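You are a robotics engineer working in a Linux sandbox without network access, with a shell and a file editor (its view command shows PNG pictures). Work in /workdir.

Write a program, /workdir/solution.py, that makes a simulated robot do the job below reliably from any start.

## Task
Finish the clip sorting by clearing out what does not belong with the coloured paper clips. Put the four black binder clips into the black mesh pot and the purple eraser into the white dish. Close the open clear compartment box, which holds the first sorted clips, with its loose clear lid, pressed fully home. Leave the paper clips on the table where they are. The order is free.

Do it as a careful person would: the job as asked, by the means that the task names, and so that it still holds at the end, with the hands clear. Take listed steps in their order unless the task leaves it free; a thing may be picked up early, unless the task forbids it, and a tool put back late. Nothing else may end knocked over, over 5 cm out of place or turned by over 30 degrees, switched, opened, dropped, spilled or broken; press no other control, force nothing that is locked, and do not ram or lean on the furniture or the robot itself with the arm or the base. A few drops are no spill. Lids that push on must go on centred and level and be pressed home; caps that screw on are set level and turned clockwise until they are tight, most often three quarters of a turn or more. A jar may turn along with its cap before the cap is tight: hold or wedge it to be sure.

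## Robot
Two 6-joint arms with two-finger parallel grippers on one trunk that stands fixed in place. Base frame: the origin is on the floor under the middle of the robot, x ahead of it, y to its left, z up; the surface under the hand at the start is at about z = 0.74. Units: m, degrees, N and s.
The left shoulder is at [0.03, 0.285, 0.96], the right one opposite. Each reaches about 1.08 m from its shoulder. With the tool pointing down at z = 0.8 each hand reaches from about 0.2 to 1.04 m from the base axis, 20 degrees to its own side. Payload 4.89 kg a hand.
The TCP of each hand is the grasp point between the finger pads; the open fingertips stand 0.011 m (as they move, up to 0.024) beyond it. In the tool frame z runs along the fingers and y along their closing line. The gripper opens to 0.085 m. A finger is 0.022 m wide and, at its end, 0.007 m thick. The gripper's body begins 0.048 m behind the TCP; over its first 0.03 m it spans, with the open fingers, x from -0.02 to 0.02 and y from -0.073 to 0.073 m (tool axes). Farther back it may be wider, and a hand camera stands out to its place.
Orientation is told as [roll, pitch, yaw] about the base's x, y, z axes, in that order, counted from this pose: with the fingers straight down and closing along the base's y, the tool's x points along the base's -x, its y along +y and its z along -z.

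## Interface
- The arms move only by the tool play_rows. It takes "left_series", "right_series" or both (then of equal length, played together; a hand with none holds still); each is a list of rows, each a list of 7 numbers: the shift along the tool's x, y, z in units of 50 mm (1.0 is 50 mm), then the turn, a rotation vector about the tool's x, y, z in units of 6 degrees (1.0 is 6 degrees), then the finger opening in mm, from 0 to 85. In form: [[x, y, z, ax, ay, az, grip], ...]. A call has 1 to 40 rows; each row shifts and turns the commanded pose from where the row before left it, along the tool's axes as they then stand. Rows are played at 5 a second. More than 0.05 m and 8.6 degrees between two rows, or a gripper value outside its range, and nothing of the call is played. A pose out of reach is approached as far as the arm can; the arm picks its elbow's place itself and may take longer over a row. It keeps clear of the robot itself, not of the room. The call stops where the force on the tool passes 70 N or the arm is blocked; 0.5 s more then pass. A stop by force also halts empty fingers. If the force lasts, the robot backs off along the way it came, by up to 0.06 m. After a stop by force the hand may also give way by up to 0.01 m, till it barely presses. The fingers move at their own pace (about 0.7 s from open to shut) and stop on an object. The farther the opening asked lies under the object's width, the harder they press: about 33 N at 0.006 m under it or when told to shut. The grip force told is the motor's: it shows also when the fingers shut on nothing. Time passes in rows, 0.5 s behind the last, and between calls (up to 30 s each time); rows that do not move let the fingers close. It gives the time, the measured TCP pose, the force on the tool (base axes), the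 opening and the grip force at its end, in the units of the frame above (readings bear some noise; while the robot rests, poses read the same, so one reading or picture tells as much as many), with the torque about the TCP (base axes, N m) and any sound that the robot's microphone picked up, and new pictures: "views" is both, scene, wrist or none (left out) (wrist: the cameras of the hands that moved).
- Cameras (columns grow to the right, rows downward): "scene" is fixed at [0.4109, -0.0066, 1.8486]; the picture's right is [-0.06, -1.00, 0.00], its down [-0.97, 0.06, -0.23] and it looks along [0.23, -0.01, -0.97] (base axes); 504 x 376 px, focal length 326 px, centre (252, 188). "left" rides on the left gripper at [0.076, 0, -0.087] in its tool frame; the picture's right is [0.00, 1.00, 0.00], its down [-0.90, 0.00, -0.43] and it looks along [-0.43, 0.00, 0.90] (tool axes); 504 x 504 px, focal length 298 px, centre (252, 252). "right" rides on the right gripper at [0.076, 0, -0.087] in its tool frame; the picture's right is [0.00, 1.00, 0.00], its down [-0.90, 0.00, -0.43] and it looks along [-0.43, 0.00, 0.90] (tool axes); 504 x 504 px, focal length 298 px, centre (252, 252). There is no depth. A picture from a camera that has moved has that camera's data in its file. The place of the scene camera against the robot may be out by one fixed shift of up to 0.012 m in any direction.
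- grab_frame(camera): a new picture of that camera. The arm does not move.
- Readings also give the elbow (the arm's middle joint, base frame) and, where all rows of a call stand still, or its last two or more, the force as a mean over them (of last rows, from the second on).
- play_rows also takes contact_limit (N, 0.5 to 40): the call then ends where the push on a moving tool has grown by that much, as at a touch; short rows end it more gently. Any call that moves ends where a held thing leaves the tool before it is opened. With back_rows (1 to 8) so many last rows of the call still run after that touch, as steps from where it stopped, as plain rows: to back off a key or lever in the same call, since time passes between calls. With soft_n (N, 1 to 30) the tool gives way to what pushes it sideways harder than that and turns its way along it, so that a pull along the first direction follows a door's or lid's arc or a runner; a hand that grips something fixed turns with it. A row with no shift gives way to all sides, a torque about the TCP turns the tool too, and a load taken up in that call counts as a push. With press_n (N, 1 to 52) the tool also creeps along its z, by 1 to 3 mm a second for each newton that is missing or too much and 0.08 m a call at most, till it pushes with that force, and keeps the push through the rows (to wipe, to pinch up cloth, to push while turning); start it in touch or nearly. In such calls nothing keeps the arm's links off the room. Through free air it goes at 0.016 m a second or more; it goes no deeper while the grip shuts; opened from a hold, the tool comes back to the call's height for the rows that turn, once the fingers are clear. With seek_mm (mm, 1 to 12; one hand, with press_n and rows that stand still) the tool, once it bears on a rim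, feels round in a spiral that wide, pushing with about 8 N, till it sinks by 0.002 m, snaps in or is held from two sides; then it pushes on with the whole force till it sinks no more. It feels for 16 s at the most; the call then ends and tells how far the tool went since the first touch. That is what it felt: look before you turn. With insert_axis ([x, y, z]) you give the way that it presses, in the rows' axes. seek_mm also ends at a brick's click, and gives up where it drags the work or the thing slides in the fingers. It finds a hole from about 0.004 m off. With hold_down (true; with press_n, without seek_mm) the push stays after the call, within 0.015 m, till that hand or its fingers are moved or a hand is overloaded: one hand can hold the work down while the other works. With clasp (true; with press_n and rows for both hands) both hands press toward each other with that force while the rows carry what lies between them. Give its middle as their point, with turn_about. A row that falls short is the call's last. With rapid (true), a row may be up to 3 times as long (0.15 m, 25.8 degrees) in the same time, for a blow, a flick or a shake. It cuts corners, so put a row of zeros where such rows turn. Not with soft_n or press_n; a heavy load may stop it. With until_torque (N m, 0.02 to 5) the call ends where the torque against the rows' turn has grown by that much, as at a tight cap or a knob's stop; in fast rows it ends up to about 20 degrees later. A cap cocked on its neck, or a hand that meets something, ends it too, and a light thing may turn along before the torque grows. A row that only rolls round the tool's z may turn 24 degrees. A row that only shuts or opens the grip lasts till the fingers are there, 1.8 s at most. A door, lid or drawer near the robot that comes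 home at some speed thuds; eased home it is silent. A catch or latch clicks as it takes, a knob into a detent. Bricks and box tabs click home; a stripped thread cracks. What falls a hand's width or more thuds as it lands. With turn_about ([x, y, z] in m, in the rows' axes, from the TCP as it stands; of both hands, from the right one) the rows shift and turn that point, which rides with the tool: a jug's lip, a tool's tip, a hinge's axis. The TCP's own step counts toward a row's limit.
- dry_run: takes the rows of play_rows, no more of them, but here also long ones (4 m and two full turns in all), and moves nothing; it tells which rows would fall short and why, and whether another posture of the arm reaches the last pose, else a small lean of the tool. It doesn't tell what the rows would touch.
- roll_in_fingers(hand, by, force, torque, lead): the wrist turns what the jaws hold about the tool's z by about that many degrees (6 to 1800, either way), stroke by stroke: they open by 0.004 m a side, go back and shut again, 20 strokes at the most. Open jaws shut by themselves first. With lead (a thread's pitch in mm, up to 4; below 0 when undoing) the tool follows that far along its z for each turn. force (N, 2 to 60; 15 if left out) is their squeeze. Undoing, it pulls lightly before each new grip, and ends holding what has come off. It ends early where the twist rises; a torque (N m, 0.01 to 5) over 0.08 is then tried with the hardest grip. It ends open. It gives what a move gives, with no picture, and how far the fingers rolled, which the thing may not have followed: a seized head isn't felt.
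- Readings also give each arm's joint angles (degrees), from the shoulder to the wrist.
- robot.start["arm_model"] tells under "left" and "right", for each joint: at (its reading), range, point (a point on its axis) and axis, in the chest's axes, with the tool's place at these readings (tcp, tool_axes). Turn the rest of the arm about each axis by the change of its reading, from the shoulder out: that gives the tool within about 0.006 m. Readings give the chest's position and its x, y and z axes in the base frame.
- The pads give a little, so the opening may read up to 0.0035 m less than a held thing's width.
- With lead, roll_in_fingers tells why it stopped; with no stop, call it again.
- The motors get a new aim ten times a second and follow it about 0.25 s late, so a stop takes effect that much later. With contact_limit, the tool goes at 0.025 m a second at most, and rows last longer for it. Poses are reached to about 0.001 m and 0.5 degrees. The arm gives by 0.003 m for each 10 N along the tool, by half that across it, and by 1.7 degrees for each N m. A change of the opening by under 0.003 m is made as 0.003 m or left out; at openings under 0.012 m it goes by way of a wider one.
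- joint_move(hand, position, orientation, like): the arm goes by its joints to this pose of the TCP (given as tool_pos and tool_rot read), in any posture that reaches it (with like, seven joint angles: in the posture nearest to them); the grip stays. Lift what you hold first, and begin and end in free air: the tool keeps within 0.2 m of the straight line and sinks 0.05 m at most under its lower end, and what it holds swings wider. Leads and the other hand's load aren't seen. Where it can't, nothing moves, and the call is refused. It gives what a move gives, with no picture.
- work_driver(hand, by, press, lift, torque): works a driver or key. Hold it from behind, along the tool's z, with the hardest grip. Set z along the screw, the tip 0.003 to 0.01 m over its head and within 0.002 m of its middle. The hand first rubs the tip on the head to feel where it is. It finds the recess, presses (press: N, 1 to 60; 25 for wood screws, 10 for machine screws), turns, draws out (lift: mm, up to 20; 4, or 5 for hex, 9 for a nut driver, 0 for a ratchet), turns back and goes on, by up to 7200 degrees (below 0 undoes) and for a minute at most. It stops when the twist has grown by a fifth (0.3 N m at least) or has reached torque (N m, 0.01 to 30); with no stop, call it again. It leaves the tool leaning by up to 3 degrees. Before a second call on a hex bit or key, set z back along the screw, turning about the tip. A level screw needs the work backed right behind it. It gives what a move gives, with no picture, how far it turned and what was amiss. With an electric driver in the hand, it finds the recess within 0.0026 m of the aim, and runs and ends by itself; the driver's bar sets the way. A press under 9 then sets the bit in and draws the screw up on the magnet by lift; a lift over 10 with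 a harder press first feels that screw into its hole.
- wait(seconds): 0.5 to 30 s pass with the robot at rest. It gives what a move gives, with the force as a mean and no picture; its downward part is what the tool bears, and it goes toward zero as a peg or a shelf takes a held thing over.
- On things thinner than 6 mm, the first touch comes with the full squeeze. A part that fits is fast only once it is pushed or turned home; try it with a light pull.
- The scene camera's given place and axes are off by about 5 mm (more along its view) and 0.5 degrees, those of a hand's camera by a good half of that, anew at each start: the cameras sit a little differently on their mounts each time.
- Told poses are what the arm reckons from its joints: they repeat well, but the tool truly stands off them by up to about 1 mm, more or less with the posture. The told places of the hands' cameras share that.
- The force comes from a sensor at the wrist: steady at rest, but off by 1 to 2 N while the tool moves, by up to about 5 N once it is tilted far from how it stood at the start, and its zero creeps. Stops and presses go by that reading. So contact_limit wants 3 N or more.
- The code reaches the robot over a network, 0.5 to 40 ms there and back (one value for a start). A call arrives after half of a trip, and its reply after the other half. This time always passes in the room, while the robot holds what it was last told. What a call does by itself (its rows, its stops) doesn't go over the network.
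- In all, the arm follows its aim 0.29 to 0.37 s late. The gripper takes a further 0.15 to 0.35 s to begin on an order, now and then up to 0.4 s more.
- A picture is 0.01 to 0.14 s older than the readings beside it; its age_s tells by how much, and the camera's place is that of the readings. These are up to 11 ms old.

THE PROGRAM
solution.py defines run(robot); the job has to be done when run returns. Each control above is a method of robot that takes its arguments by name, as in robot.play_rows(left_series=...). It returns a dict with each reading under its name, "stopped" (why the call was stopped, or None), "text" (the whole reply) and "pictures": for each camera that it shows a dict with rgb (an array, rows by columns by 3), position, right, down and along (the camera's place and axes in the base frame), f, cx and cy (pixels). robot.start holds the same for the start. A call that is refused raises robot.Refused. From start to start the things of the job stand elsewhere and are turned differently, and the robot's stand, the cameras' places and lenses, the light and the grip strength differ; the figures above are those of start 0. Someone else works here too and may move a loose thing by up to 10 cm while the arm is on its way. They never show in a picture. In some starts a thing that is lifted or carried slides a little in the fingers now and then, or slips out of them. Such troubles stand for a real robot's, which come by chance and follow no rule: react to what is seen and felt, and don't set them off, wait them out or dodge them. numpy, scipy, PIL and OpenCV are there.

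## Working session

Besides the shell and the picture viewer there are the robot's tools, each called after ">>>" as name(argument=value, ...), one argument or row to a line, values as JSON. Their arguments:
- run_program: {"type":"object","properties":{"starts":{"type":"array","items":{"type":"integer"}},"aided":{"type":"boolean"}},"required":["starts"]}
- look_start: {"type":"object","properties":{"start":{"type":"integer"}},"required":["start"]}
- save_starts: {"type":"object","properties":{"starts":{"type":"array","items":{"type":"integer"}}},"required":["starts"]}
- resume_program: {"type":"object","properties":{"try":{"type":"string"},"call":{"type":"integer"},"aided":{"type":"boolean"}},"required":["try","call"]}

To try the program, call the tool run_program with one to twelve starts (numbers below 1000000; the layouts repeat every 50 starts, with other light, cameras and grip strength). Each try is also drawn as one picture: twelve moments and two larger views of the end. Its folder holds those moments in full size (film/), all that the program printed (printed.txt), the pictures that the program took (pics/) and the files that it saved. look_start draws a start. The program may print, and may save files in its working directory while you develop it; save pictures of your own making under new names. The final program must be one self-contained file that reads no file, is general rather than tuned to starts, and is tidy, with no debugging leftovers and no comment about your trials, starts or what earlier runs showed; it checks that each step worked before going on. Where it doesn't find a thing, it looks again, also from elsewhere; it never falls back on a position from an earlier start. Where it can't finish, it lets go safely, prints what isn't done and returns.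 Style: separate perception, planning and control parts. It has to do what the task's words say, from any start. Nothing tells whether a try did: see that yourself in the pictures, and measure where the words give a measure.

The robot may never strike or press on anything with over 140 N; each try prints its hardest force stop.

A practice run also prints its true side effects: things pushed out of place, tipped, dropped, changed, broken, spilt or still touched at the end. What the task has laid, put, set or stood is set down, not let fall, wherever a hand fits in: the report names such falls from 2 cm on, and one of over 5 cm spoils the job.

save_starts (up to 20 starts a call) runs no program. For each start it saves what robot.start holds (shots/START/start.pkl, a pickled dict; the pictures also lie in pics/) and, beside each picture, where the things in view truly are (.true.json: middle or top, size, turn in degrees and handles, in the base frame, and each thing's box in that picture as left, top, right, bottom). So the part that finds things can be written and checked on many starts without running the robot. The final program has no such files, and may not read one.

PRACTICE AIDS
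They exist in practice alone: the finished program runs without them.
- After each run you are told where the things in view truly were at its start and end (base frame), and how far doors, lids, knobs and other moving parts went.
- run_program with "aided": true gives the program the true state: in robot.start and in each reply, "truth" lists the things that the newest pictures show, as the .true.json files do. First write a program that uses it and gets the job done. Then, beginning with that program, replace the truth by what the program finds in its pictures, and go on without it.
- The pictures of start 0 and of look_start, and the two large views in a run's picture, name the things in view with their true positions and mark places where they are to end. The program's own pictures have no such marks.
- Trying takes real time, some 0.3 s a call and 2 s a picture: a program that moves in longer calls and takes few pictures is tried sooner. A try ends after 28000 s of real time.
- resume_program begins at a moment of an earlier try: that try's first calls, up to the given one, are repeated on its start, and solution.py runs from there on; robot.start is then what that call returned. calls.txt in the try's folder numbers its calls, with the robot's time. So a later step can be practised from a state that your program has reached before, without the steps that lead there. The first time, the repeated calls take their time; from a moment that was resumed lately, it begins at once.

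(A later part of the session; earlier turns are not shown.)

```bash
cd /workdir; sed -n 900,1320p solution.py
```

```text
    """What is known of the room: the map of the table and the things on it."""
    table: TableMap
    things: list

    def without(self, *things):
        return Space(self.table, [thing for thing in self.things if thing not in things])

    def all(self, shape):
        return [thing for thing in self.things if thing.shape is shape]

    def one(self, shape):
        return next(iter(self.all(shape)), None)

    def gap(self, balls):
        """Least distance from each set of balls to the things."""
        posts = np.array([post for thing in self.things for post in thing.posts()])
        if not len(posts):
            return np.ones(len(balls))
        aside = np.linalg.norm(balls[..., None, :2] - posts[:, :2], axis=-1) - posts[:, 2]
        above = balls[..., None, 2] - posts[:, 3]
        return (box_distance(aside, above) - balls[..., None, 3]).min((-1, -2))

    def bare_under(self, points):
        """Distance from the spot under each point to anything on the table, or to its edge."""
        spots = np.column_stack([points[:, :2], np.tile([TABLE, 0], (len(points), 1))])
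        return np.minimum(self.table.bare_around(points), self.gap(spots[:, None]))


def carried(balls, pos, rot):
    """Balls given in the tool frame, at each of the poses."""
    centres = np.einsum("nij,kj->nki", rot, balls[:, :3]) + pos[:, None]
    return np.dstack([centres, np.broadcast_to(balls[:, 3], centres.shape[:2])])


def shortfall(value, wanted, scale):
    return (np.maximum(wanted - value, 0) / scale) ** 2


def pose_cost(arm, space, pos, rot, fingers, finger_room=0.005):
    """How unwelcome each tool pose is: infinite where the arm cannot take it or would hit something.

    fingers are the balls that cover the fingers and their load; they want finger_room around them.
    """
    cost = np.full(len(pos), np.inf)
    bend, links = arm.links(pos, rot)
    some = (bend > LEAST_BEND) & (bend < MOST_BEND) & (abs(arm.roll(pos, rot)) < ROLL_LIMIT)
    if some.any():
        opening = 2 * (fingers[0, 1] - fingers[0, 3])
        rest = np.concatenate([carried(hand_balls(opening), pos[some], rot[some]), links[some]], axis=1)
        finger_gap, rest_gap = space.gap(carried(fingers, pos[some], rot[some])), space.gap(rest)
        height = (rest[..., 2] - rest[..., 3]).min(1) - TABLE
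        margins = np.repeat([0, LINK_MARGIN], [rest.shape[1] - links.shape[1], links.shape[1]])
        room = (space.table.room_around(rest[..., :3]) - rest[..., 3] - margins).min(1)
        total = (shortfall(bend[some], np.radians(30), np.radians(15))
                 + shortfall(finger_gap, finger_room, 0.6 * finger_room) + shortfall(rest_gap, 0.025, 0.01)
                 + shortfall(height, LOW_CLUTTER, 0.006)
                 + shortfall(room, 0.045, 0.018) + shortfall(room, 0.015, 0.006))
        cost[some] = np.where((finger_gap > -0.002) & (rest_gap > 0.004) & (height > 0.015), total, np.inf)
    return cost


def stay_cost(arm, space, pos, rot, opening, hover=HOVER):
    """The cost of coming down to each pose from the look above it."""
    return np.maximum(*(pose_cost(arm, space, pos + rise * UP, rot, finger_balls(opening)) for rise in (0, hover)))


def reach_cost(arm, space, pos, rot, opening):
    """The same for an empty hand, which looks with its fingers wide open."""
    look = pose_cost(arm, space, pos + HOVER * UP, rot, finger_balls(FULL_OPENING))
    return np.maximum(stay_cost(arm, space, pos, rot, opening), look)


def upright(yaw):
    """The tool pointing down; at yaw 0 the camera is on the robot's side."""
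    return yawed(yaw) @ np.diag([-1.0, 1.0, -1.0])


def leaning(yaws, leans, tips=(0.0,)):
    """Tool axes for all mixes of yaw, lean about the closing line, and tipping of that line."""
    yaw, lean, tip = np.array(list(product(yaws, leans, tips))).T
    return upright(yaw) @ turn(np.outer(tip, [1, 0, 0])) @ turn(np.outer(lean, [0, 1, 0])), lean, tip


@dataclass
class Grasp:
    arm: Arm
    pose: Pose
    width: float
    cost: float
    load: Thing                 # the thing, with its pose in the tool frame

    @property
    def opening(self):
        return min(self.width + GRASP_SLACK, FULL_OPENING)

    @property
    def load_balls(self):
        return np.column_stack([self.load.points, np.zeros(len(self.load.points))])


def lid_grasps(arm, space, lid):
    """All ways to take the lid by its long sides, square to it, with the fingertips just above its lower edge."""
    found = []
    for off_centre, yaw in product((0, -0.02, 0.02), (0, np.pi)):
        hold = Pose(np.array([off_centre, 0, tip_reach(LID_WIDTH) + 0.001]), upright(yaw))
        pose = lid.pose @ hold
        cost = reach_cost(arm, space, pose.pos[None], pose.rot[None], LID_WIDTH + GRASP_SLACK)[0]
        found.append(Grasp(arm, pose, LID_WIDTH, cost + 100 * abs(off_centre), Thing(LID, hold.inverse())))
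    return found


def pad_contact(thing, grip, pos, rot):
    """At each tool pose, the area in square millimetres with which the worse placed pad bears on a thing."""
    faces, areas = thing.shape.body.equations, []
    for side in (-grip.width / 2, grip.width / 2):
        pad = cuboid(np.arange(-10, 11) / 1000, [side], tip_reach(grip.width) - np.arange(0.5, 20) / 1000)
        points = thing.pose.inverse().apply(np.einsum("nij,kj->nki", rot, pad) + pos[:, None])
        areas.append(((points * np.equal(grip.axis, 0)) @ faces[:, :3].T < -faces[:, 3]).all(2).sum(1))
    return np.minimum(*areas)


def grasps(arm, space, thing):
    """All ways for an arm to pinch a small thing, with the fingertips just clear of what it lies on."""
    floor, top = thing.points[:, 2].min(), thing.points[:, 2].max()
    pad = cuboid(np.linspace(-0.01, 0.01, 9), [0], np.linspace(-0.03, 0, 16))
    found = []
    for grip in thing.shape.grips:
        point, axis = thing.pose.apply(grip.point), thing.pose.rot @ grip.axis
        if abs(axis[2]) > 0.3:
            continue
        yaw = np.arctan2(-axis[0], axis[1])
        rot, lean, tip = leaning([yaw, yaw + np.pi], np.radians(np.arange(-45, 46, 5)), np.radians([-10, 0, 10]))
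        balls = carried(finger_balls(grip.width), np.zeros((len(rot), 3)), rot)
        height = max(floor + 0.003, point[2] - 0.008) - (balls[..., 2] - balls[..., 3]).min(1)
        pads = np.einsum("nij,kj->nki", rot, pad + [0, 0, tip_reach(grip.width)])
        touching = 1e-6 + (pads[..., 2] + height[:, None] < min(top, 2 * point[2] - floor))
        patch = (pads * touching[..., None]).sum(1) / touching.sum(1)[:, None]
        pos = np.column_stack([point[:2] - patch[:, :2], height])
        opening = min(grip.width + GRASP_SLACK, FULL_OPENING)
        contact = pad_contact(thing, grip, pos, rot)
        cost = (reach_cost(arm, space, pos, rot, opening) + grip.cost + shortfall(contact, 2 * LEAST_CONTACT, 15)
                + (lean / np.radians(30)) ** 2 + (tip * grip.width / 0.003) ** 2)
        for i in np.flatnonzero(np.isfinite(cost) & (contact > LEAST_CONTACT)):
            pose = Pose(pos[i], rot[i])
            found.append(Grasp(arm, pose, grip.width, cost[i], Thing(thing.shape, pose.inverse() @ thing.pose)))
    return found


def cheapest(pos, rot, cost):
    best = np.argmin(cost)
    return Pose(pos[best], rot[best]), cost[best]


def into_pot(space, grasp, rots=None):
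    """The tool upright with the load in the pot's mouth, as deep as the fingers fit, and its cost."""
    outline = np.vstack([grasp.load_balls + [0, 0, 0, LOAD_MARGIN], finger_balls(grasp.width + 0.005)])
    shifts = cuboid(np.arange(-0.03, 0.03, 0.001), np.arange(-0.015, 0.015, 0.001), [0])
    spread = (np.linalg.norm(outline[:, :2] - shifts[:, None, :2], axis=2) + outline[:, 3]).max(1)
    rot = upright(ALL_YAWS) if rots is None else rots
    height = POT_HEIGHT - POT_DIP + tip_reach(grasp.width)
    pos = space.one(POT).pose.pos + height * UP - rot @ shifts[spread.argmin()]
    cost = stay_cost(grasp.arm, space.without(*space.things), pos, rot, grasp.width, hover=0.06)
    return cheapest(pos, rot, cost + shortfall(POT_INNER_RADIUS - spread.min(), 0.002, 0.002)
                    + roll_change(grasp, pos, rot))


def roll_change(grasp, pos, rot):
    """A slight preference for turning the wrist little on the way."""
    before = grasp.arm.roll(grasp.pose.pos[None], grasp.pose.rot[None])
    return 0.05 * abs(grasp.arm.roll(pos, rot) - before)


def set_down(grasp, rot, xy, floor):
    """Tool places that put the middle of the load over xy with its lowest point on the floor."""
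    points = np.einsum("nij,kj->nki", rot, grasp.load.points)
    middle = (points.min(1) + points.max(1)) / 2
    return np.column_stack([xy - middle[:, :2], floor - points[..., 2].min(1)])


def over_dish(dish, balls):
    """How far each set of balls has to rise to be clear of the dish."""
    out, radius = np.linalg.norm(balls[..., :2] - dish.xy, axis=2), balls[..., 3]
    rise = TABLE + np.interp(out + radius / 2, *DISH_PROFILE) + radius - balls[..., 2]
    return np.where(out - radius < DISH_RADIUS + 0.003, rise, -np.inf).max(1)


def into_dish(space, grasp, rots=None):
    """The tool's pose with the load about level and just short of resting in the dish, and its cost."""
    dish = space.one(DISH)
    rot = leaning(ALL_YAWS, np.radians(np.arange(-60, 21, 5)))[0] if rots is None else rots
    slope = np.arcsin(abs((rot @ grasp.load.pose.rot)[:, 2, 0]).clip(0, 1))
    level = slope <= max(np.radians(25), slope.min())
    rot, slope = rot[level], slope[level]
    pos = set_down(grasp, rot, dish.xy, TABLE)
    pos += np.outer(over_dish(dish, carried(grasp.load_balls, pos, rot)), UP)
    hand = np.vstack([finger_balls(grasp.width + 0.006), hand_balls(grasp.width + 0.006)])
    fall = (over_dish(dish, carried(hand, pos, rot)) + 0.002).clip(0)
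    pos += np.outer(fall, UP)
    return cheapest(pos, rot, stay_cost(grasp.arm, space.without(dish), pos, rot, grasp.width) + (fall / 0.007) ** 2
                    + (slope / np.radians(12)) ** 2 + roll_change(grasp, pos, rot))


def onto_box(space, grasp, rots=None):
    """The tool's pose with the lid home on the box, turned as little as need be, and its cost."""
    box = space.one(BOX)
    homes = [box.pose @ Pose(LID_HOME * UP, yawed(yaw)) @ grasp.load.pose.inverse() for yaw in (0, np.pi)]
    pos, rot = np.array([home.pos for home in homes]), np.array([home.rot for home in homes])
    before = grasp.pose.rot if rots is None else rots[0]
    turning = [2 * angle_between(before, home.rot) for home in homes]
    return cheapest(pos, rot, stay_cost(grasp.arm, space.without(box), pos, rot, grasp.opening) + turning)


def at_corner(home, corner, dip, outward, height):
    """The lid off its home: one corner (a pair of signs) dipped by a share, shifted toward it, and raised."""
    pivot = np.array([*(corner * [BOX_LENGTH / 2, BOX_WIDTH / 2]), LID_DEPTH])
    rot = turn(dip * np.radians([-5.5 * corner[1], 3 * corner[0], 0]))
    return home @ Pose(pivot - rot @ pivot + [*(outward * corner), height], rot)


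def onto_table(space, grasp, spot):
    """The tool's pose with the load lying at a spot, and its cost. Small things are best left pointing ahead."""
    rot = yawed(ALL_YAWS) @ grasp.load.shape.settled(grasp.pose @ grasp.load.pose).rot @ grasp.load.pose.rot.T
    pos = set_down(grasp, rot, spot, TABLE)
    across = abs((rot @ grasp.load.pose.rot)[:, 1, 0]) * (grasp.load.shape is not LID)
    return cheapest(pos, rot, stay_cost(grasp.arm, space, pos, rot, grasp.opening) + roll_change(grasp, pos, rot)
                    + 0.5 * across)


def free_spot(arms, space, near):
    """A bare place on the table that all the arms reach with ease, as close to a point as may be."""
    pos = MAP_POINTS[::10, ::10].reshape(-1, 3) + 0.025 * UP
    pos = pos[space.bare_under(pos) > 0.03]
    if not len(pos):
        return None
    cost = shortfall(space.bare_under(pos), 0.07, 0.012) + 4 * np.linalg.norm(pos[:, :2] - near, axis=1)
    for arm in arms:
        cost += stay_cost(arm, space, pos, upright(np.zeros(len(pos))), FULL_OPENING)
    return pos[cost.argmin(), :2] if np.isfinite(cost.min()) else None


@dataclass
class Plan:
    grasp: Grasp = None
    cost: float = np.inf
    relay_spot: np.ndarray = None       # where the thing is set down for a new grasp, if it has to be
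    slide: np.ndarray = None            # the shift by which it is drawn under the shut fingers, if it has to be


def best_plan(options, deliver):
    best = Plan()
    for grasp in sorted(options, key=lambda grasp: grasp.cost):
        if grasp.cost >= best.cost:
            break
        best = min(best, Plan(grasp, grasp.cost + deliver(grasp)[1]), key=lambda plan: plan.cost)
    return best


def plan_transfer(arms, space, thing, deliver, may_relay=True):
    """The best way to take a thing to its goal: with one grasp, or with two by way of a free spot."""
    space = space.without(thing)
    propped = thing.shape is LID and thing.pose.pos[2] > TABLE + 0.003
    around = space.without(*space.all(BOX)) if propped else space
    options = [grasp for arm in arms for grasp in (lid_grasps if thing.shape is LID else grasps)(arm, around, thing)]
    direct = Plan() if propped else best_plan(options, lambda grasp: deliver(space, grasp))
    spot = free_spot(arms, space, thing.xy) if may_relay and direct.cost > RELAY_COST else None
    if spot is None:
        return direct
    first = best_plan(options, lambda grasp: onto_table(space, grasp, spot))
    if first.cost + RELAY_COST >= direct.cost:
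        return direct
    laid = Thing(thing.shape, onto_table(space, first.grasp, spot)[0] @ first.grasp.load.pose)
    total = first.cost + RELAY_COST + plan_transfer(arms, space, laid, deliver, may_relay=False).cost
    return Plan(first.grasp, total, spot) if total < direct.cost else direct


def slide_shifts(space, thing):
    """The shift to each of six sides that best draws a thing onto bare table, and its cost.

    Fingertips that go down a sloping top slip off and leave the thing behind.
    """
    shifts = SLIDE * yawed(ALL_YAWS)[:, :, 0]
    shares = np.linspace(0, 1, 6)[:, None]
    tracks = np.pad(shares[..., None] * shifts, ((0, 0), (0, 0), (0, 1)))[:, :, None]
    gaps = [space.gap(np.pad(thing.points, ((0, 0), (0, 1))) + track) for track in tracks]
    posts = np.array(thing.posts())
    bare = (space.table.bare_around(posts + tracks) - posts[:, 2]).min(2)
    cost = (shortfall(np.min(gaps, axis=0), np.minimum(gaps[0], 0.01), 0.001) + shortfall(gaps[-1], 0.06, 0.03)
            + shortfall(bare, np.minimum(0.06 * shares, 0.03), 0.004).max(0))
    cost[shifts @ thing.pose.rot @ thing.shape.downhill > 0] = np.inf
    sides = np.split(np.arange(len(shifts)), 6)
    best = [side[np.argmin(cost[side] + 0.01 * abs(side - side.mean()))] for side in sides]
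    return list(zip(shifts[best], cost[best]))


def plan_slides(arms, space, thing):
    """Ways to draw a low thing over the table. The shut fingers lean, so that one edge bears on its middle."""
    if thing.points[:, 2].max() > TABLE + 0.025:
        return []
    leans = np.outer([-1, 1], np.radians([18, 27, 36, 45])).ravel()
    rot, lean, tip = leaning(ALL_YAWS[::2], leans, np.radians([-20, 0, 20]))
    tips = carried(finger_balls(0.0), np.zeros((len(rot), 3)), rot)
    lowest = tips[..., 2:3] < tips[..., 2:3].min(1, keepdims=True) + 0.001
    touch = (tips[..., :3] * lowest).sum(1) / lowest.sum(1) - 0.004 * UP
    pos = np.array([*thing.xy, thing.points[:, 2].max()]) - touch
    slant = (lean ** 2 + 2 * tip ** 2) / np.radians(40) ** 2
    plans = []
    for arm in arms:
        at_start = reach_cost(arm, space, pos, rot, 0.0)
        for shift, crowding in slide_shifts(space, thing):
            at_end = stay_cost(arm, space, pos + shift, rot, 0.0)
            pose, cost = cheapest(pos, rot, np.maximum(at_start, at_end) + slant + crowding)
            grasp = Grasp(arm, pose, 0.0, cost, Thing(thing.shape, pose.inverse() @ thing.pose))
            plans.append(Plan(grasp, cost, slide=shift))
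    return plans


def plan_pick(arms, space, thing, deliver, slides_in_vain):
    """What to do first with a thing: take it as it lies, or draw it to where it is taken more easily."""
    best, around = plan_transfer(arms, space, thing, deliver), space.without(thing)
    slide_cost = SLIDE_COST * 3 ** min(slides_in_vain, 3)
    slides = plan_slides(arms, around, thing) if best.cost > slide_cost else []
    for plan in sorted(slides, key=lambda plan: plan.cost):
        plan.cost += slide_cost
        if plan.cost < best.cost:
            plan.cost += plan_transfer(arms, around, Thing(thing.shape, thing.pose.shifted(plan.slide)), deliver).cost
            best = min(best, plan, key=lambda plan: plan.cost)
    return best


def between(arm, start, goal, shares):
    """Places and axes on the way between two poses. The wrist rolls the way that stays within its range."""
    pos, rot = np.array([start.pos, goal.pos]), np.array([start.rot, goal.rot])
    mix = np.column_stack([1 - shares, shares])
    return mix @ pos, arm.rotation(mix @ pos, unit(mix @ rot[:, :, 2]), mix @ arm.roll(pos, rot))


def path_cost(arm, space, keys, fingers, loaded):
    """Short paths are preferred, well clear of the pot; loads are carried low, over bare table."""
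    shares = np.linspace(0.1, 1, 10)
    pos, rot = map(np.concatenate, zip(*(between(arm, a, b, shares) for a, b in zip(keys, keys[1:]))))
    crowding = pose_cost(arm, space, pos, rot, fingers, finger_room=0.018).clip(0, 1000)
    rate = np.full(len(pos), 3.0)
    start = keys[0].pos
    for pot in space.all(POT):
        berth = POT_BERTH if start[2] > RIM else min(POT_BERTH, np.linalg.norm(start[:2] - pot.xy) - 0.001)
        rate += 20 * (np.linalg.norm(pos[:, :2] - pot.xy, axis=1) < berth) * (pos[:, 2] < OVER_RIM)
    if loaded:
        rate += 20 * shortfall(space.bare_under(pos).clip(0), 0.04, 0.04) + 15 * (pos[:, 2] - TABLE)
    steps = np.diff(pos, axis=0, prepend=start[None]) * [1, 1, 0.3]
    return crowding.max() + crowding.mean() + rate @ np.linalg.norm(steps, axis=1)


def plan_path(arm, space, start, goal, opening, grasp=None):
    """Poses that lead to a goal: straight, or by two points between which the wrist turns."""
    fingers = np.vstack([finger_balls(opening)] + ([grasp.load_balls] if grasp else []))
    line = (goal.pos - start.pos) * [1, 1, 0]
    aside = np.cross(UP, line) / (np.linalg.norm(line) + 0.01)
    inward = unit((arm.base * [1, 0, 0] - start.pos - line / 2) * [1, 1, 0])
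    detours = [k * aside for k in (0, -0.08, 0.08, -0.16, 0.16)] + [0.1 * inward, 0.2 * inward]
    ends = np.array([start.pos, goal.pos])
    rots = np.array([start.rot, goal.rot])
    rolls = arm.roll(ends, rots)
    paths = [[start, goal]]
    profiles = [(shares, (height, height)) for shares, height in product([(0, 1), (0.3, 0.7)], TRAVEL_HEIGHTS)]
    profiles += [((share, share + 0.12), (0, goal.pos[2] - TABLE)) for share in (0.3, 0.5)]
    for (shares, heights), detour in product(profiles, detours):
        vias = start.pos + np.outer(shares, line) + detour
        vias[:, 2] = np.maximum(TABLE + np.array(heights), ends[:, 2].min())
        paths.append([start, *map(Pose, vias, arm.rotation(vias, rots[:, :, 2], rolls)), goal])
    return min(paths, key=lambda keys: path_cost(arm, space, keys, fingers, grasp is not None))[1:]


def timed(arm, start, goal, longest_shift, widest_turn):
    """Poses, one for each row, that ease from start to goal."""
    rot = between(arm, start, goal, np.linspace(0, 1, 13))[1]
    swing = 12 * max(angle_between(a, b) for a, b in zip(rot, rot[1:]))
    count = int(np.ceil(1.5 * max(np.linalg.norm(goal.pos - start.pos) / longest_shift, swing / widest_turn, 1e-3)))
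    time = np.arange(1, count + 1) / count
    return [Pose(*pose) for pose in zip(*between(arm, start, goal, time ** 2 * (3 - 2 * time)))]


def beside_pot(space, goal):
    """Whether a pose lies under the pot's rim and within its berth."""
    return goal.pos[2] < RIM and any(np.linalg.norm(goal.pos[:2] - pot.xy) < POT_BERTH for pot in space.all(POT))


def lookout(arm, space, goal):
    """A pose over a goal from which the camera sees as much as may be of what the hand will come down on."""
    pos = np.array([[*goal.pos[:2], ABOVE_ALL], [*goal.apply([0.04, 0, 0])[:2], ABOVE_ALL + 0.03]])
    rot = np.array([goal.rot, goal.rot])
    return cheapest(pos, rot, pose_cost(arm, space, pos, rot, finger_balls(FULL_OPENING)) + [1, 0])[0]


def past_fingers(arm, space, pose):
    """A high pose drawn back, if the arm can, so that the fingers and their load do not hide what is under it."""
    toward_camera = pose.rot[:, 0]
    pos = pose.pos - np.outer([0.04 + 0.12 * toward_camera[2], 0], unit(toward_camera * [1, 1, 0]))
    rot = np.array([pose.rot, pose.rot])
    return cheapest(pos, rot, pose_cost(arm, space, pos, rot, finger_balls(FULL_OPENING)) + [0, 1])[0]


def overview(x, y, height, yaw=0.0, lean=0.0):
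    return Pose(np.array([x, y, TABLE + height]), upright(np.radians(yaw)) @ turn([0, np.radians(lean), 0]))


def survey_poses(side, round_):
    """Poses from which one hand sees its half of the table from all sides; they differ from round to round."""
    ahead, inward = [(0, 0), (0.03, 0.06), (-0.04, 0.03)][round_ % 3]
    wide = [overview(0.40, 0.36 * side, 0.48), overview(0.56, 0.32 * side, 0.48)]
    close = [(0.62, 0.13, 0.34, 0, 0), (0.79, 0.11, 0.34, 0, 0), (0.84, 0.11, 0.34, 0, -15),
             (0.72, 0.11, 0.36, 90, 0), (0.54, 0.14, 0.24, -80, 0), (0.43, 0.16, 0.34, 0, 0)]
    return wide + [overview(x + ahead, (y - inward) * side, height, yaw * side, lean)
                   for x, y, height, yaw, lean in close]


def parked(side):
    return overview(0.34, 0.42 * side, 0.46)


# ======================================================================= control
```

```bash
cd /workdir; sed -n 1320,1840p solution.py
```

```text
ROW_TIME, ROW_SHIFT, ROW_TURN, MOST_ROWS = 0.2, 0.05, np.radians(6), 40
FREE_SPEED, CARRY_SPEED, NEAR_SPEED = 0.22, 0.14, 0.06
TURN_SPEED = np.radians(38)


class Setback(Exception):
    """A step did not work out; the job has to look again and try anew."""


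class Hand:
    """One arm with its gripper and its camera."""

    def __init__(self, robot, name):
        self.robot, self.name = robot, name
        self.arm = Arm(robot.start["arm_model"][name], np.array(robot.start["chest position"]))
        self.reading = robot.start
        self.aim = self.pose                # the commanded pose, from which rows go on
        self.opening = FULL_OPENING         # as asked
        self.grasp = None                   # while it holds something
        self.mount_error = np.zeros(6)
        self.snapped = False                # whether a snap was heard while it pressed on something

    def read(self, quantity):
        return np.array(self.reading[f"{self.name}_{quantity}"], float)

    @property
    def pose(self):
        rot = Rotation.from_euler("xyz", self.read("tool_rot"), degrees=True).as_matrix()
        return Pose(self.read("tool_pos"), rot @ upright(0.0))

    @property
    def width(self):
        return float(self.read("gripper_width"))

    @property
    def load(self):
        """The held thing where it is now."""
        return Thing(self.grasp.load.shape, self.pose @ self.grasp.load.pose)

    @property
    def lost_load(self):
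        """Whether the fingers have closed past the width of what they held."""
        return self.grasp is not None and self.width < self.grasp.width - 0.005

    def miss(self, goal):
        return np.linalg.norm(self.pose.pos - goal.pos) + 0.05 * angle_between(self.pose.rot, goal.rot)

    def _call(self, control, **arguments):
        try:
            return control(**arguments)
        except self.robot.Refused as refusal:
            raise Setback(f"the robot refused a call: {refusal}") from refusal

    def look(self):
        picture = self._call(self.robot.grab_frame, camera=self.name)["pictures"][self.name]
        return View(picture, self.pose, self.width).corrected(self.mount_error)

    def _play(self, steps, **options):
        """Plays steps given in the tool's own frame, and tells whether they all ran."""
        rows = [[*(step.pos / ROW_SHIFT).tolist(), *(Rotation.from_matrix(step.rot).as_rotvec() / ROW_TURN).tolist(),
                 1000 * float(self.opening)] for step in steps]
        for first in range(0, len(rows), MOST_ROWS):
            series = {f"{self.name}_series": rows[first:first + MOST_ROWS]}
            self.reading = self._call(self.robot.play_rows, **series, **options)
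            self.aim = reduce(Pose.__matmul__, steps[first:first + MOST_ROWS], self.aim)
            if self.reading["stopped"] or "press_n" in options or self.miss(self.aim) > 0.003:
                self.aim = self.pose
            if options:
                self.snapped |= bool(re.search(r"^heard.*snap", self.reading["text"], re.MULTILINE))
            if self.lost_load:
                raise Setback(f"the {self.grasp.load.shape.name} slipped from the fingers")
            if self.reading["stopped"]:
                return False
        return True

    def _steps(self, goals, speed):
        poses = [self.aim]
        for goal in goals:
            poses += timed(self.arm, poses[-1], goal, speed * ROW_TIME, TURN_SPEED * ROW_TIME)
        return [before.inverse() @ after for before, after in zip(poses, poses[1:])]

    def move(self, *goals, speed=NEAR_SPEED, tolerance=0.002):
        """Goes through the poses and makes sure that it has come to the last."""
        for _ in range(3):
            if not self._play(self._steps(goals, speed)):
                raise Setback(f"the {self.name} arm was stopped: {self.reading['stopped']}")
            if not tolerance < self.miss(goals[-1]) < 0.03:
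                break
            self.aim, goals, speed = self.pose, goals[-1:], NEAR_SPEED
        if self.miss(goals[-1]) > tolerance + 0.004:
            raise Setback(f"the {self.name} arm fell short of its pose")

    def rise(self, height, speed=NEAR_SPEED):
        self.move(self.pose.raised(height), speed=speed, tolerance=0.006)

    def feel(self, goal, force=4.0, speed=0.025):
        """Creeps toward a pose, and tells whether it touched something on the way."""
        return not self._play(self._steps([goal], speed), contact_limit=force)

    def press(self, force):
        """Pushes along the fingers."""
        self._play([STILL] * 6, press_n=force)

    def set_opening(self, opening):
        self.opening = np.clip(opening, 0, FULL_OPENING)
        self._play([STILL] * 2)

    def close_on(self, grasp):
        """Shuts the fingers, and tells whether they stopped at the width of the thing."""
        self.set_opening(grasp.width - 0.009)
        if abs(self.width - grasp.width) < 0.0035:
            self.grasp = grasp
        return self.grasp is not None

    def let_go(self, spread):
        self.grasp = None
        self.set_opening(self.width + spread)


# =========================================================================== job

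MOST_STEPS, MOST_SETBACKS, MOST_SEARCHES = 36, 6, 3


class Job:
    """Looks, takes the next step that is open, and looks again after every setback."""

    def __init__(self, robot):
        self.hands = [Hand(robot, "left"), Hand(robot, "right")]
        self.space = None
        self.surveys = 0
        self.lookalikes = None          # what resembles a clip but is none
        self.drawn = []                 # things as they lay before each slide
        self.eraser_in_dish = False
        self.clips_out = CLIP_COUNT     # how many are not yet in the pot
        self.setbacks = {LID: 0, CLIP: 0, ERASER: 0}

    @property
    def lid_home(self):
        return any(hand.snapped for hand in self.hands)

    # ------------------------------------------------------------------ looking

    def survey(self):
        """Both hands look the table over, and all that is known of it is worked out anew."""
        self.surveys += 1
        surveys = []
        for hand in self.hands:
            self.use(hand)
            first, *others = survey_poses(hand.arm.side, self.surveys - 1)
            self.withdraw(hand, first)
            views = [hand.look()]
            for pose in others:
                hand.move(pose, speed=FREE_SPEED, tolerance=0.01)
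                views.append(hand.look())
            if not hand.mount_error.any():
                hand.mount_error = mount_error(views[2:])
            surveys.append([view.corrected(hand.mount_error) for view in views])
        self.space = Space(map_table(surveys), [])
        self.take_stock([view for views in surveys for view in views])
        self.space.table.unmark(self.space.things)

    def take_stock(self, views):
        things = self.space.things
        for shape, count in ((POT, 4), (DISH, 4), (SCALE, 4), (BOX, 8)):
            things += self.candidates(shape, views, count)[:1]
        self.eraser_in_dish = any(eraser_lies_in(dish, views) for dish in self.space.all(DISH))
        if not self.eraser_in_dish:
            things += self.candidates(ERASER, views, 4)[:1]
        if not self.lid_home:
            things += self.lids(views)[:1]
        opaque = [thing for thing in things if thing.shape in (POT, DISH, ERASER)]
        clips = self.candidates(CLIP, [view.without(*opaque) for view in views], 14)
        if self.lookalikes is None:
            self.lookalikes = clips[CLIP_COUNT:]
        clips = [clip for clip in clips if not self.is_lookalike(clip)]
        self.clips_out = min(max(self.clips_out, sum(clip.score > SURE_CLIP for clip in clips)), CLIP_COUNT)
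        things += clips[:self.clips_out]

    def is_lookalike(self, clip):
        return any(clip.distance(other) < 0.02 and clip.score < other.score + 0.15 for other in self.lookalikes)

    def candidates(self, shape, views, count):
        """Things of a shape, best first. A fit counts for less far from the other things or in unseen corners."""
        scales = self.space.all(SCALE) if shape in (CLIP, ERASER) else []
        found = search(shape, [view.without(*scales) for view in views] if shape is CLIP else views, count)
        found += [thing for scale in scales for thing in search_atop(shape, views, scale)]
        middle = np.mean([thing.xy for thing in self.space.things] or [(0.7, 0.0)], axis=0)
        for thing in found:
            thing.score -= max(np.linalg.norm(thing.xy - middle) - 0.55, 0)
            if self.space.table.room_around(thing.pose.pos[None]) < 0:
                thing.score -= 0.3
        return sorted((thing for thing in found if thing.score > shape.least_score), key=lambda thing: -thing.score)

    def lids(self, views):
        """Fits of the lid, best first. If it does not clearly lie on the table, it may have fallen onto the box."""
        boxes = self.space.all(BOX)
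        found = [lid for lid in self.candidates(LID, views, 12) if all(lid.distance(box) > 0.05 for box in boxes)]
        if not any(lid.score > SURE_LID for lid in found):
            found += [lid_on_box(box, views) for box in boxes]
        return sorted((lid for lid in found if lid.score > LID.least_score), key=lambda lid: -lid.score)

    def look(self, hand):
        """Takes a picture, and from it how the load sits in the fingers."""
        view = hand.look()
        if hand.grasp:
            behind = self.space.all(BOX) if hand.grasp.load.shape is LID else []
            load = find_in_hand(hand.grasp.load, view.without(*behind))
            if load.score > (0.45 if load.shape is LID else 0.35):
                hand.grasp.load = load
        return view

    def sighting(self, hand, thing):
        """The thing as a new picture shows it, or None."""
        view = self.look(hand)
        for scale in self.space.all(SCALE):
            if scale.bears(thing):
                view = view.atop(scale)
            elif thing.shape is CLIP:
                view = view.without(scale)
        others = [other for other in self.space.without(thing).things if other.shape in (CLIP, ERASER, POT)]
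        return find_again(thing, [view], others + ([hand.load] if hand.grasp else []))

    def confirm(self, hand, thing):
        """Looks at a thing from close by, and from elsewhere if need be. Tells whether it is where it was."""
        seen = self.sighting(hand, thing)
        if seen is None or seen.score < thing.shape.least_score:
            above = hand.pose.raised(0.15)
            self.travel(hand, past_fingers(hand.arm, self.space, above), tolerance=0.05)
            seen = self.sighting(hand, thing) or seen
            self.travel(hand, above, tolerance=0.05)
        if seen is None:
            raise Setback(f"the {thing.shape.name} is not where it was")
        stayed = seen.offset(thing) < 0.008
        thing.pose = seen.pose
        return stayed

    # ------------------------------------------------------------------- moving

    def use(self, hand):
        """Gets the other arm out of the way."""
        for other in self.hands:
            if other is not hand:
                self.withdraw(other, parked(other.arm.side))

    def withdraw(self, hand, goal):
        """Takes an empty hand to a pose high over the table."""
        if np.linalg.norm(hand.pose.pos - goal.pos) < 0.02:
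            return
        hand.opening = FULL_OPENING
        if self.space:
            self.travel(hand, goal, tolerance=0.01)
        else:
            hand.move(hand.pose.raised(goal.pos[2] - hand.pose.pos[2]), speed=FREE_SPEED, tolerance=np.inf)
            hand.move(goal, speed=FREE_SPEED, tolerance=0.01)

    def travel(self, hand, goal, tolerance=0.003):
        path = plan_path(hand.arm, self.space, hand.pose, goal, max(hand.opening, hand.width), hand.grasp)
        hand.move(*path, speed=CARRY_SPEED if hand.grasp else FREE_SPEED, tolerance=tolerance)

    def come_down(self, hand, goal):
        """Travels to a low pose. Beside the pot it keeps an eye on that, and gives up if it has a new place."""
        if not beside_pot(self.space, goal):
            self.travel(hand, goal)
            return True
        pot = self.space.one(POT)
        self.travel(hand, lookout(hand.arm, self.space, goal), tolerance=0.01)
        for stage in (goal.raised(OVER_RIM - goal.pos[2]), goal):
            seen = self.sighting(hand, pot)
            if seen and seen.distance(pot) > 0.015:
                pot.pose = seen.pose
                return False
            if hand.feel(stage):
                raise Setback("the hand met something beside the pot")
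        return True

    def pick(self, thing, deliver):
        """Takes a thing up the way its goal needs, after moving it to a better place if need be. Returns the hand."""
        for _ in range(7):
            slides_in_vain = sum(thing.distance(earlier) < 0.02 for earlier in self.drawn)
            plan = plan_pick([hand.arm for hand in self.hands], self.space, thing, deliver, slides_in_vain)
            if plan.grasp is None:
                raise Setback(f"the {thing.shape.name} cannot be reached")
            grasp = plan.grasp
            hand = next(hand for hand in self.hands if hand.arm is grasp.arm)
            self.use(hand)
            hand.opening = FULL_OPENING
            if not (self.come_down(hand, grasp.pose.raised(HOVER)) and self.confirm(hand, thing)):
                continue
            grasp.pose = thing.pose @ grasp.load.pose.inverse()
            if plan.slide is not None:
                self.draw_clear(hand, thing, plan)
                continue
            self.take(hand, thing, grasp)
            if plan.relay_spot is None:
                return hand
            thing = self.lay_down(hand, plan.relay_spot)
        raise Setback(f"the {thing.shape.name} does not stay where it can be taken")

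    def draw_clear(self, hand, thing, plan):
        self.drawn.append(copy(thing))
        hand.set_opening(0.0)
        hand.move(plan.grasp.pose.raised(0.015))
        if not hand.feel(plan.grasp.pose.raised(-0.008), force=3, speed=0.01):
            raise Setback(f"the fingertips did not come down on the {thing.shape.name}")
        hand.move(hand.pose.raised(-0.0015), tolerance=0.004)
        start = hand.pose
        hand.feel(hand.aim.shifted(plan.slide), force=15)
        thing.pose = thing.pose.shifted((hand.pose.pos - start.pos) * [1, 1, 0])
        hand.rise(HOVER)

    def take(self, hand, thing, grasp):
        hand.opening = grasp.opening
        hand.move(grasp.pose.raised(0.026))
        self.descend(hand, grasp)
        grasp.pose = hand.pose
        grasp.load.pose = grasp.pose.inverse() @ thing.pose
        if not hand.close_on(grasp):
            raise Setback(f"the fingers missed the {thing.shape.name}")
        self.space.things.remove(thing)
        hand.rise(HOVER)
        if thing.shape is LID:
            self.check_lid_in_hand(hand)
        else:
            self.look(hand)

    def check_lid_in_hand(self, hand):
        """Makes sure that the fingers hold the lid as planned, and not the box that it may have lain on."""
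        box, view = self.space.one(BOX), self.look(hand)
        if box.distance(hand.load) < 0.05:
            seen = find_again(box, [view], [hand.load])
            if seen is None or seen.distance(box) > 0.015:
                hand.feel(hand.grasp.pose.raised(-0.003))
                hand.let_go(GRASP_SLACK)
                raise Setback("the box may have come up with the lid")
        if not hand.grasp.load.score:
            raise Setback("the lid is not seen in the fingers")

    def descend(self, hand, grasp):
        """Brings the open fingers down beside a thing.

        The lid is so flat that the table under it is felt for. After a touch the hand backs off by as much as the
        fingers will grow longer in closing.
        """
        depth = tips_depth(grasp.pose.rot, grasp.width)
        growth = depth - tips_depth(grasp.pose.rot, grasp.opening)
        near_table = grasp.pose.pos[2] - depth < TABLE + 0.004
        if grasp.load.shape is LID:
            deeper = growth + 0.004 if near_table else 0.002
        else:
            deeper = 0.0
        touched = hand.feel(grasp.pose.raised(-deeper), speed=0.015)
        if touched and hand.pose.pos[2] > grasp.pose.pos[2] + 0.003:
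            raise Setback(f"a finger met something beside the {grasp.load.shape.name}")
        if touched:
            hand.move(hand.pose.raised(growth + 0.0012))

    def bring(self, hand, target, deliver, hover):
        """Carries the load over its target until a look shows both as planned. Returns the pose to go down to."""
        for _ in range(5):
            goal, cost = deliver(self.space, hand.grasp)
            if not np.isfinite(cost):
                raise Setback(f"the {target.shape.name} cannot be reached")
            if self.come_down(hand, goal.raised(hover)) and self.confirm(hand, target):
                return deliver(self.space, hand.grasp, goal.rot[None])[0]
        raise Setback(f"the {target.shape.name} does not stay in one place")

    def lay_down(self, hand, spot=None):
        """Sets the load down on the table: at a spot, or else right under the hand. Returns it as it lies."""
        if spot is not None:
            goal, cost = onto_table(self.space, hand.grasp, spot)
            if np.isfinite(cost) and not self.come_down(hand, goal.raised(HOVER)):
                raise Setback("the pot is not where it was")
        hand.feel(hand.pose.raised(TABLE - 0.004 - hand.load.points[:, 2].min()))
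        laid = Thing(hand.load.shape, hand.load.shape.settled(hand.load.pose))
        self.space.things.append(laid)
        hand.let_go(GRASP_SLACK - 0.004)
        hand.rise(HOVER)
        return laid

    # -------------------------------------------------------------------- steps

    def seat_lid(self, hand, home, corner):
        """Hooks the lid over a corner of the box, which lines the two up, and levels it. Tells whether it sits."""
        def tool(dip, outward, height):
            return at_corner(home, corner, dip, outward, height) @ hand.grasp.load.pose.inverse()

        hand.move(tool(1, 0.0025, 0.008))
        if not hand.feel(tool(1, 0.0025, -0.006), force=3, speed=0.005):
            return False
        height = hand.pose.pos[2] - tool(1, 0.0025, 0).pos[2] + 0.0014
        hand.move(tool(1, 0.0025, height), tool(1, -0.0015, height), speed=0.006)
        if hand.feel(tool(0, -0.0045, height), speed=0.003):
            return False
        touched = hand.feel(hand.pose.raised(-0.005), force=3, speed=0.005)
        return touched and hand.pose.pos[2] < tool(0, 0, height).pos[2] + 0.0017

    def close_box(self, lid):
        box = self.space.one(BOX)
        hand = self.pick(lid, onto_box)
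        force = 23
        for corner in np.array([(1, 1), (-1, -1), (1, -1), (-1, 1), (1, 1)]):
            goal = self.bring(hand, box, onto_box, 0.028)
            if self.seat_lid(hand, goal @ hand.grasp.load.pose, corner):
                hand.press(force)
                force += 4
            if self.lid_home:
                break
            hand.rise(0.028)
        else:
            raise Setback("the lid does not snap on")
        box.pose = BOX.settled(hand.load.pose)
        hand.let_go(GRASP_SLACK)
        hand.rise(HOVER)

    def clip_into_pot(self, clip):
        pot = self.space.one(POT)
        hand = self.pick(clip, into_pot)
        for _ in range(3):
            hover = POT_DIP + 0.02 + max(hand.grasp.load.points[:, 2].max() - tip_reach(hand.grasp.width), 0)
            goal = self.bring(hand, pot, into_pot, hover)
            hand.move(goal.raised(hover))
            hand.feel(goal, force=3)
            if hand.pose.pos[2] < goal.pos[2] + 0.008 and pot_in_place(pot, hand.look().without(hand.load)):
                break
            hand.rise(hover)
        else:
            raise Setback("the binder clip does not go into the pot's mouth")
        hand.let_go(0.005)
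        self.clips_out -= 1
        hand.move(goal.raised(hover), tolerance=0.004)
        hand.set_opening(FULL_OPENING)
        strays = search(CLIP, [hand.look().without(*self.space.things)], 3, near=pot.xy)
        if any(stray.score > SURE_CLIP and stray.distance(pot) > POT_RADIUS and not self.is_lookalike(stray)
               for stray in strays):
            raise Setback("a binder clip has come to lie beside the pot")

    def eraser_into_dish(self, eraser):
        dish = self.space.one(DISH)
        hand = self.pick(eraser, into_dish)
        goal = self.bring(hand, dish, into_dish, 0.035)
        hand.move(goal.raised(0.018))
        hand.feel(goal, force=3, speed=0.015)
        hand.let_go(0.006)
        hand.rise(0.035)
        hand.set_opening(FULL_OPENING)
        self.eraser_in_dish = eraser_lies_in(dish, [hand.look()])
        if not self.eraser_in_dish:
            raise Setback("the eraser is not seen in the dish")

    # ----------------------------------------------------------------- the whole

    def next_step(self):
        """The next thing to move and the step that does it. The lid goes first, so nothing can fall into the box."""
        for shape, target, step in ((LID, BOX, self.close_box), (CLIP, POT, self.clip_into_pot),
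                                    (ERASER, DISH, self.eraser_into_dish)):
            if self.space.all(shape) and self.space.all(target) and self.setbacks[shape] < MOST_SETBACKS:
                return min(self.space.all(shape), key=self.space.one(target).distance), step
        return None, None

    def work(self):
        """Takes steps for as long as the last survey shows any, and tells whether there was one."""
        for count in range(MOST_STEPS):
            thing, step = self.next_step()
            if step is None:
                return count > 0
            try:
                step(thing)
            except Setback:
                self.setbacks[thing.shape] += 1
                raise
        return True

    def recover(self, hand):
        """Frees a hand after a setback: what it still holds is set down, and it goes straight up."""
        if hand.lost_load:
            over_pot = any(hand.load.distance(pot) < POT_INNER_RADIUS for pot in self.space.all(POT))
            if over_pot and hand.load.shape is CLIP:
                self.clips_out -= 1
            hand.grasp = None
        if hand.grasp:
            with suppress(Setback):
                hand.rise(HOVER)
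                self.lay_down(hand, free_spot([hand.arm], self.space, hand.pose.pos[:2]))
        with suppress(Setback):
            if hand.grasp:
                self.lay_down(hand)
        hand.grasp = None
        with suppress(Setback):
            if hand.pose.pos[2] < ABOVE_ALL:
                hand.let_go(0.005)
                hand.rise(ABOVE_ALL - hand.pose.pos[2])

    def left_to_do(self):
        parts = [(self.lid_home, "the box is not closed"),
                 (self.clips_out == 0, f"binder clips not known to be in the pot: {self.clips_out}"),
                 (self.eraser_in_dish, "the eraser is not in the dish")]
        return [complaint for done, complaint in parts if not done]

    def run(self):
        """Surveys and works in turn, until a survey shows the job done or several show nothing more to try."""
        fruitless = 0
        while self.surveys < MOST_STEPS // 2 and fruitless < (MOST_SEARCHES if self.left_to_do() else 1):
            try:
                self.survey()
                fruitless = 0 if self.work() else fruitless + 1
            except Setback as setback:
                print(f"Looking again, since {setback}.")
                fruitless = 0
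                for hand in self.hands:
                    self.recover(hand)
        for hand in self.hands:
            with suppress(Setback):
                self.withdraw(hand, parked(hand.arm.side))
        print("Not done: " + "; ".join(self.left_to_do()) + "." if self.left_to_do() else "The job is done.")


def run(robot):
    Job(robot).run()
```

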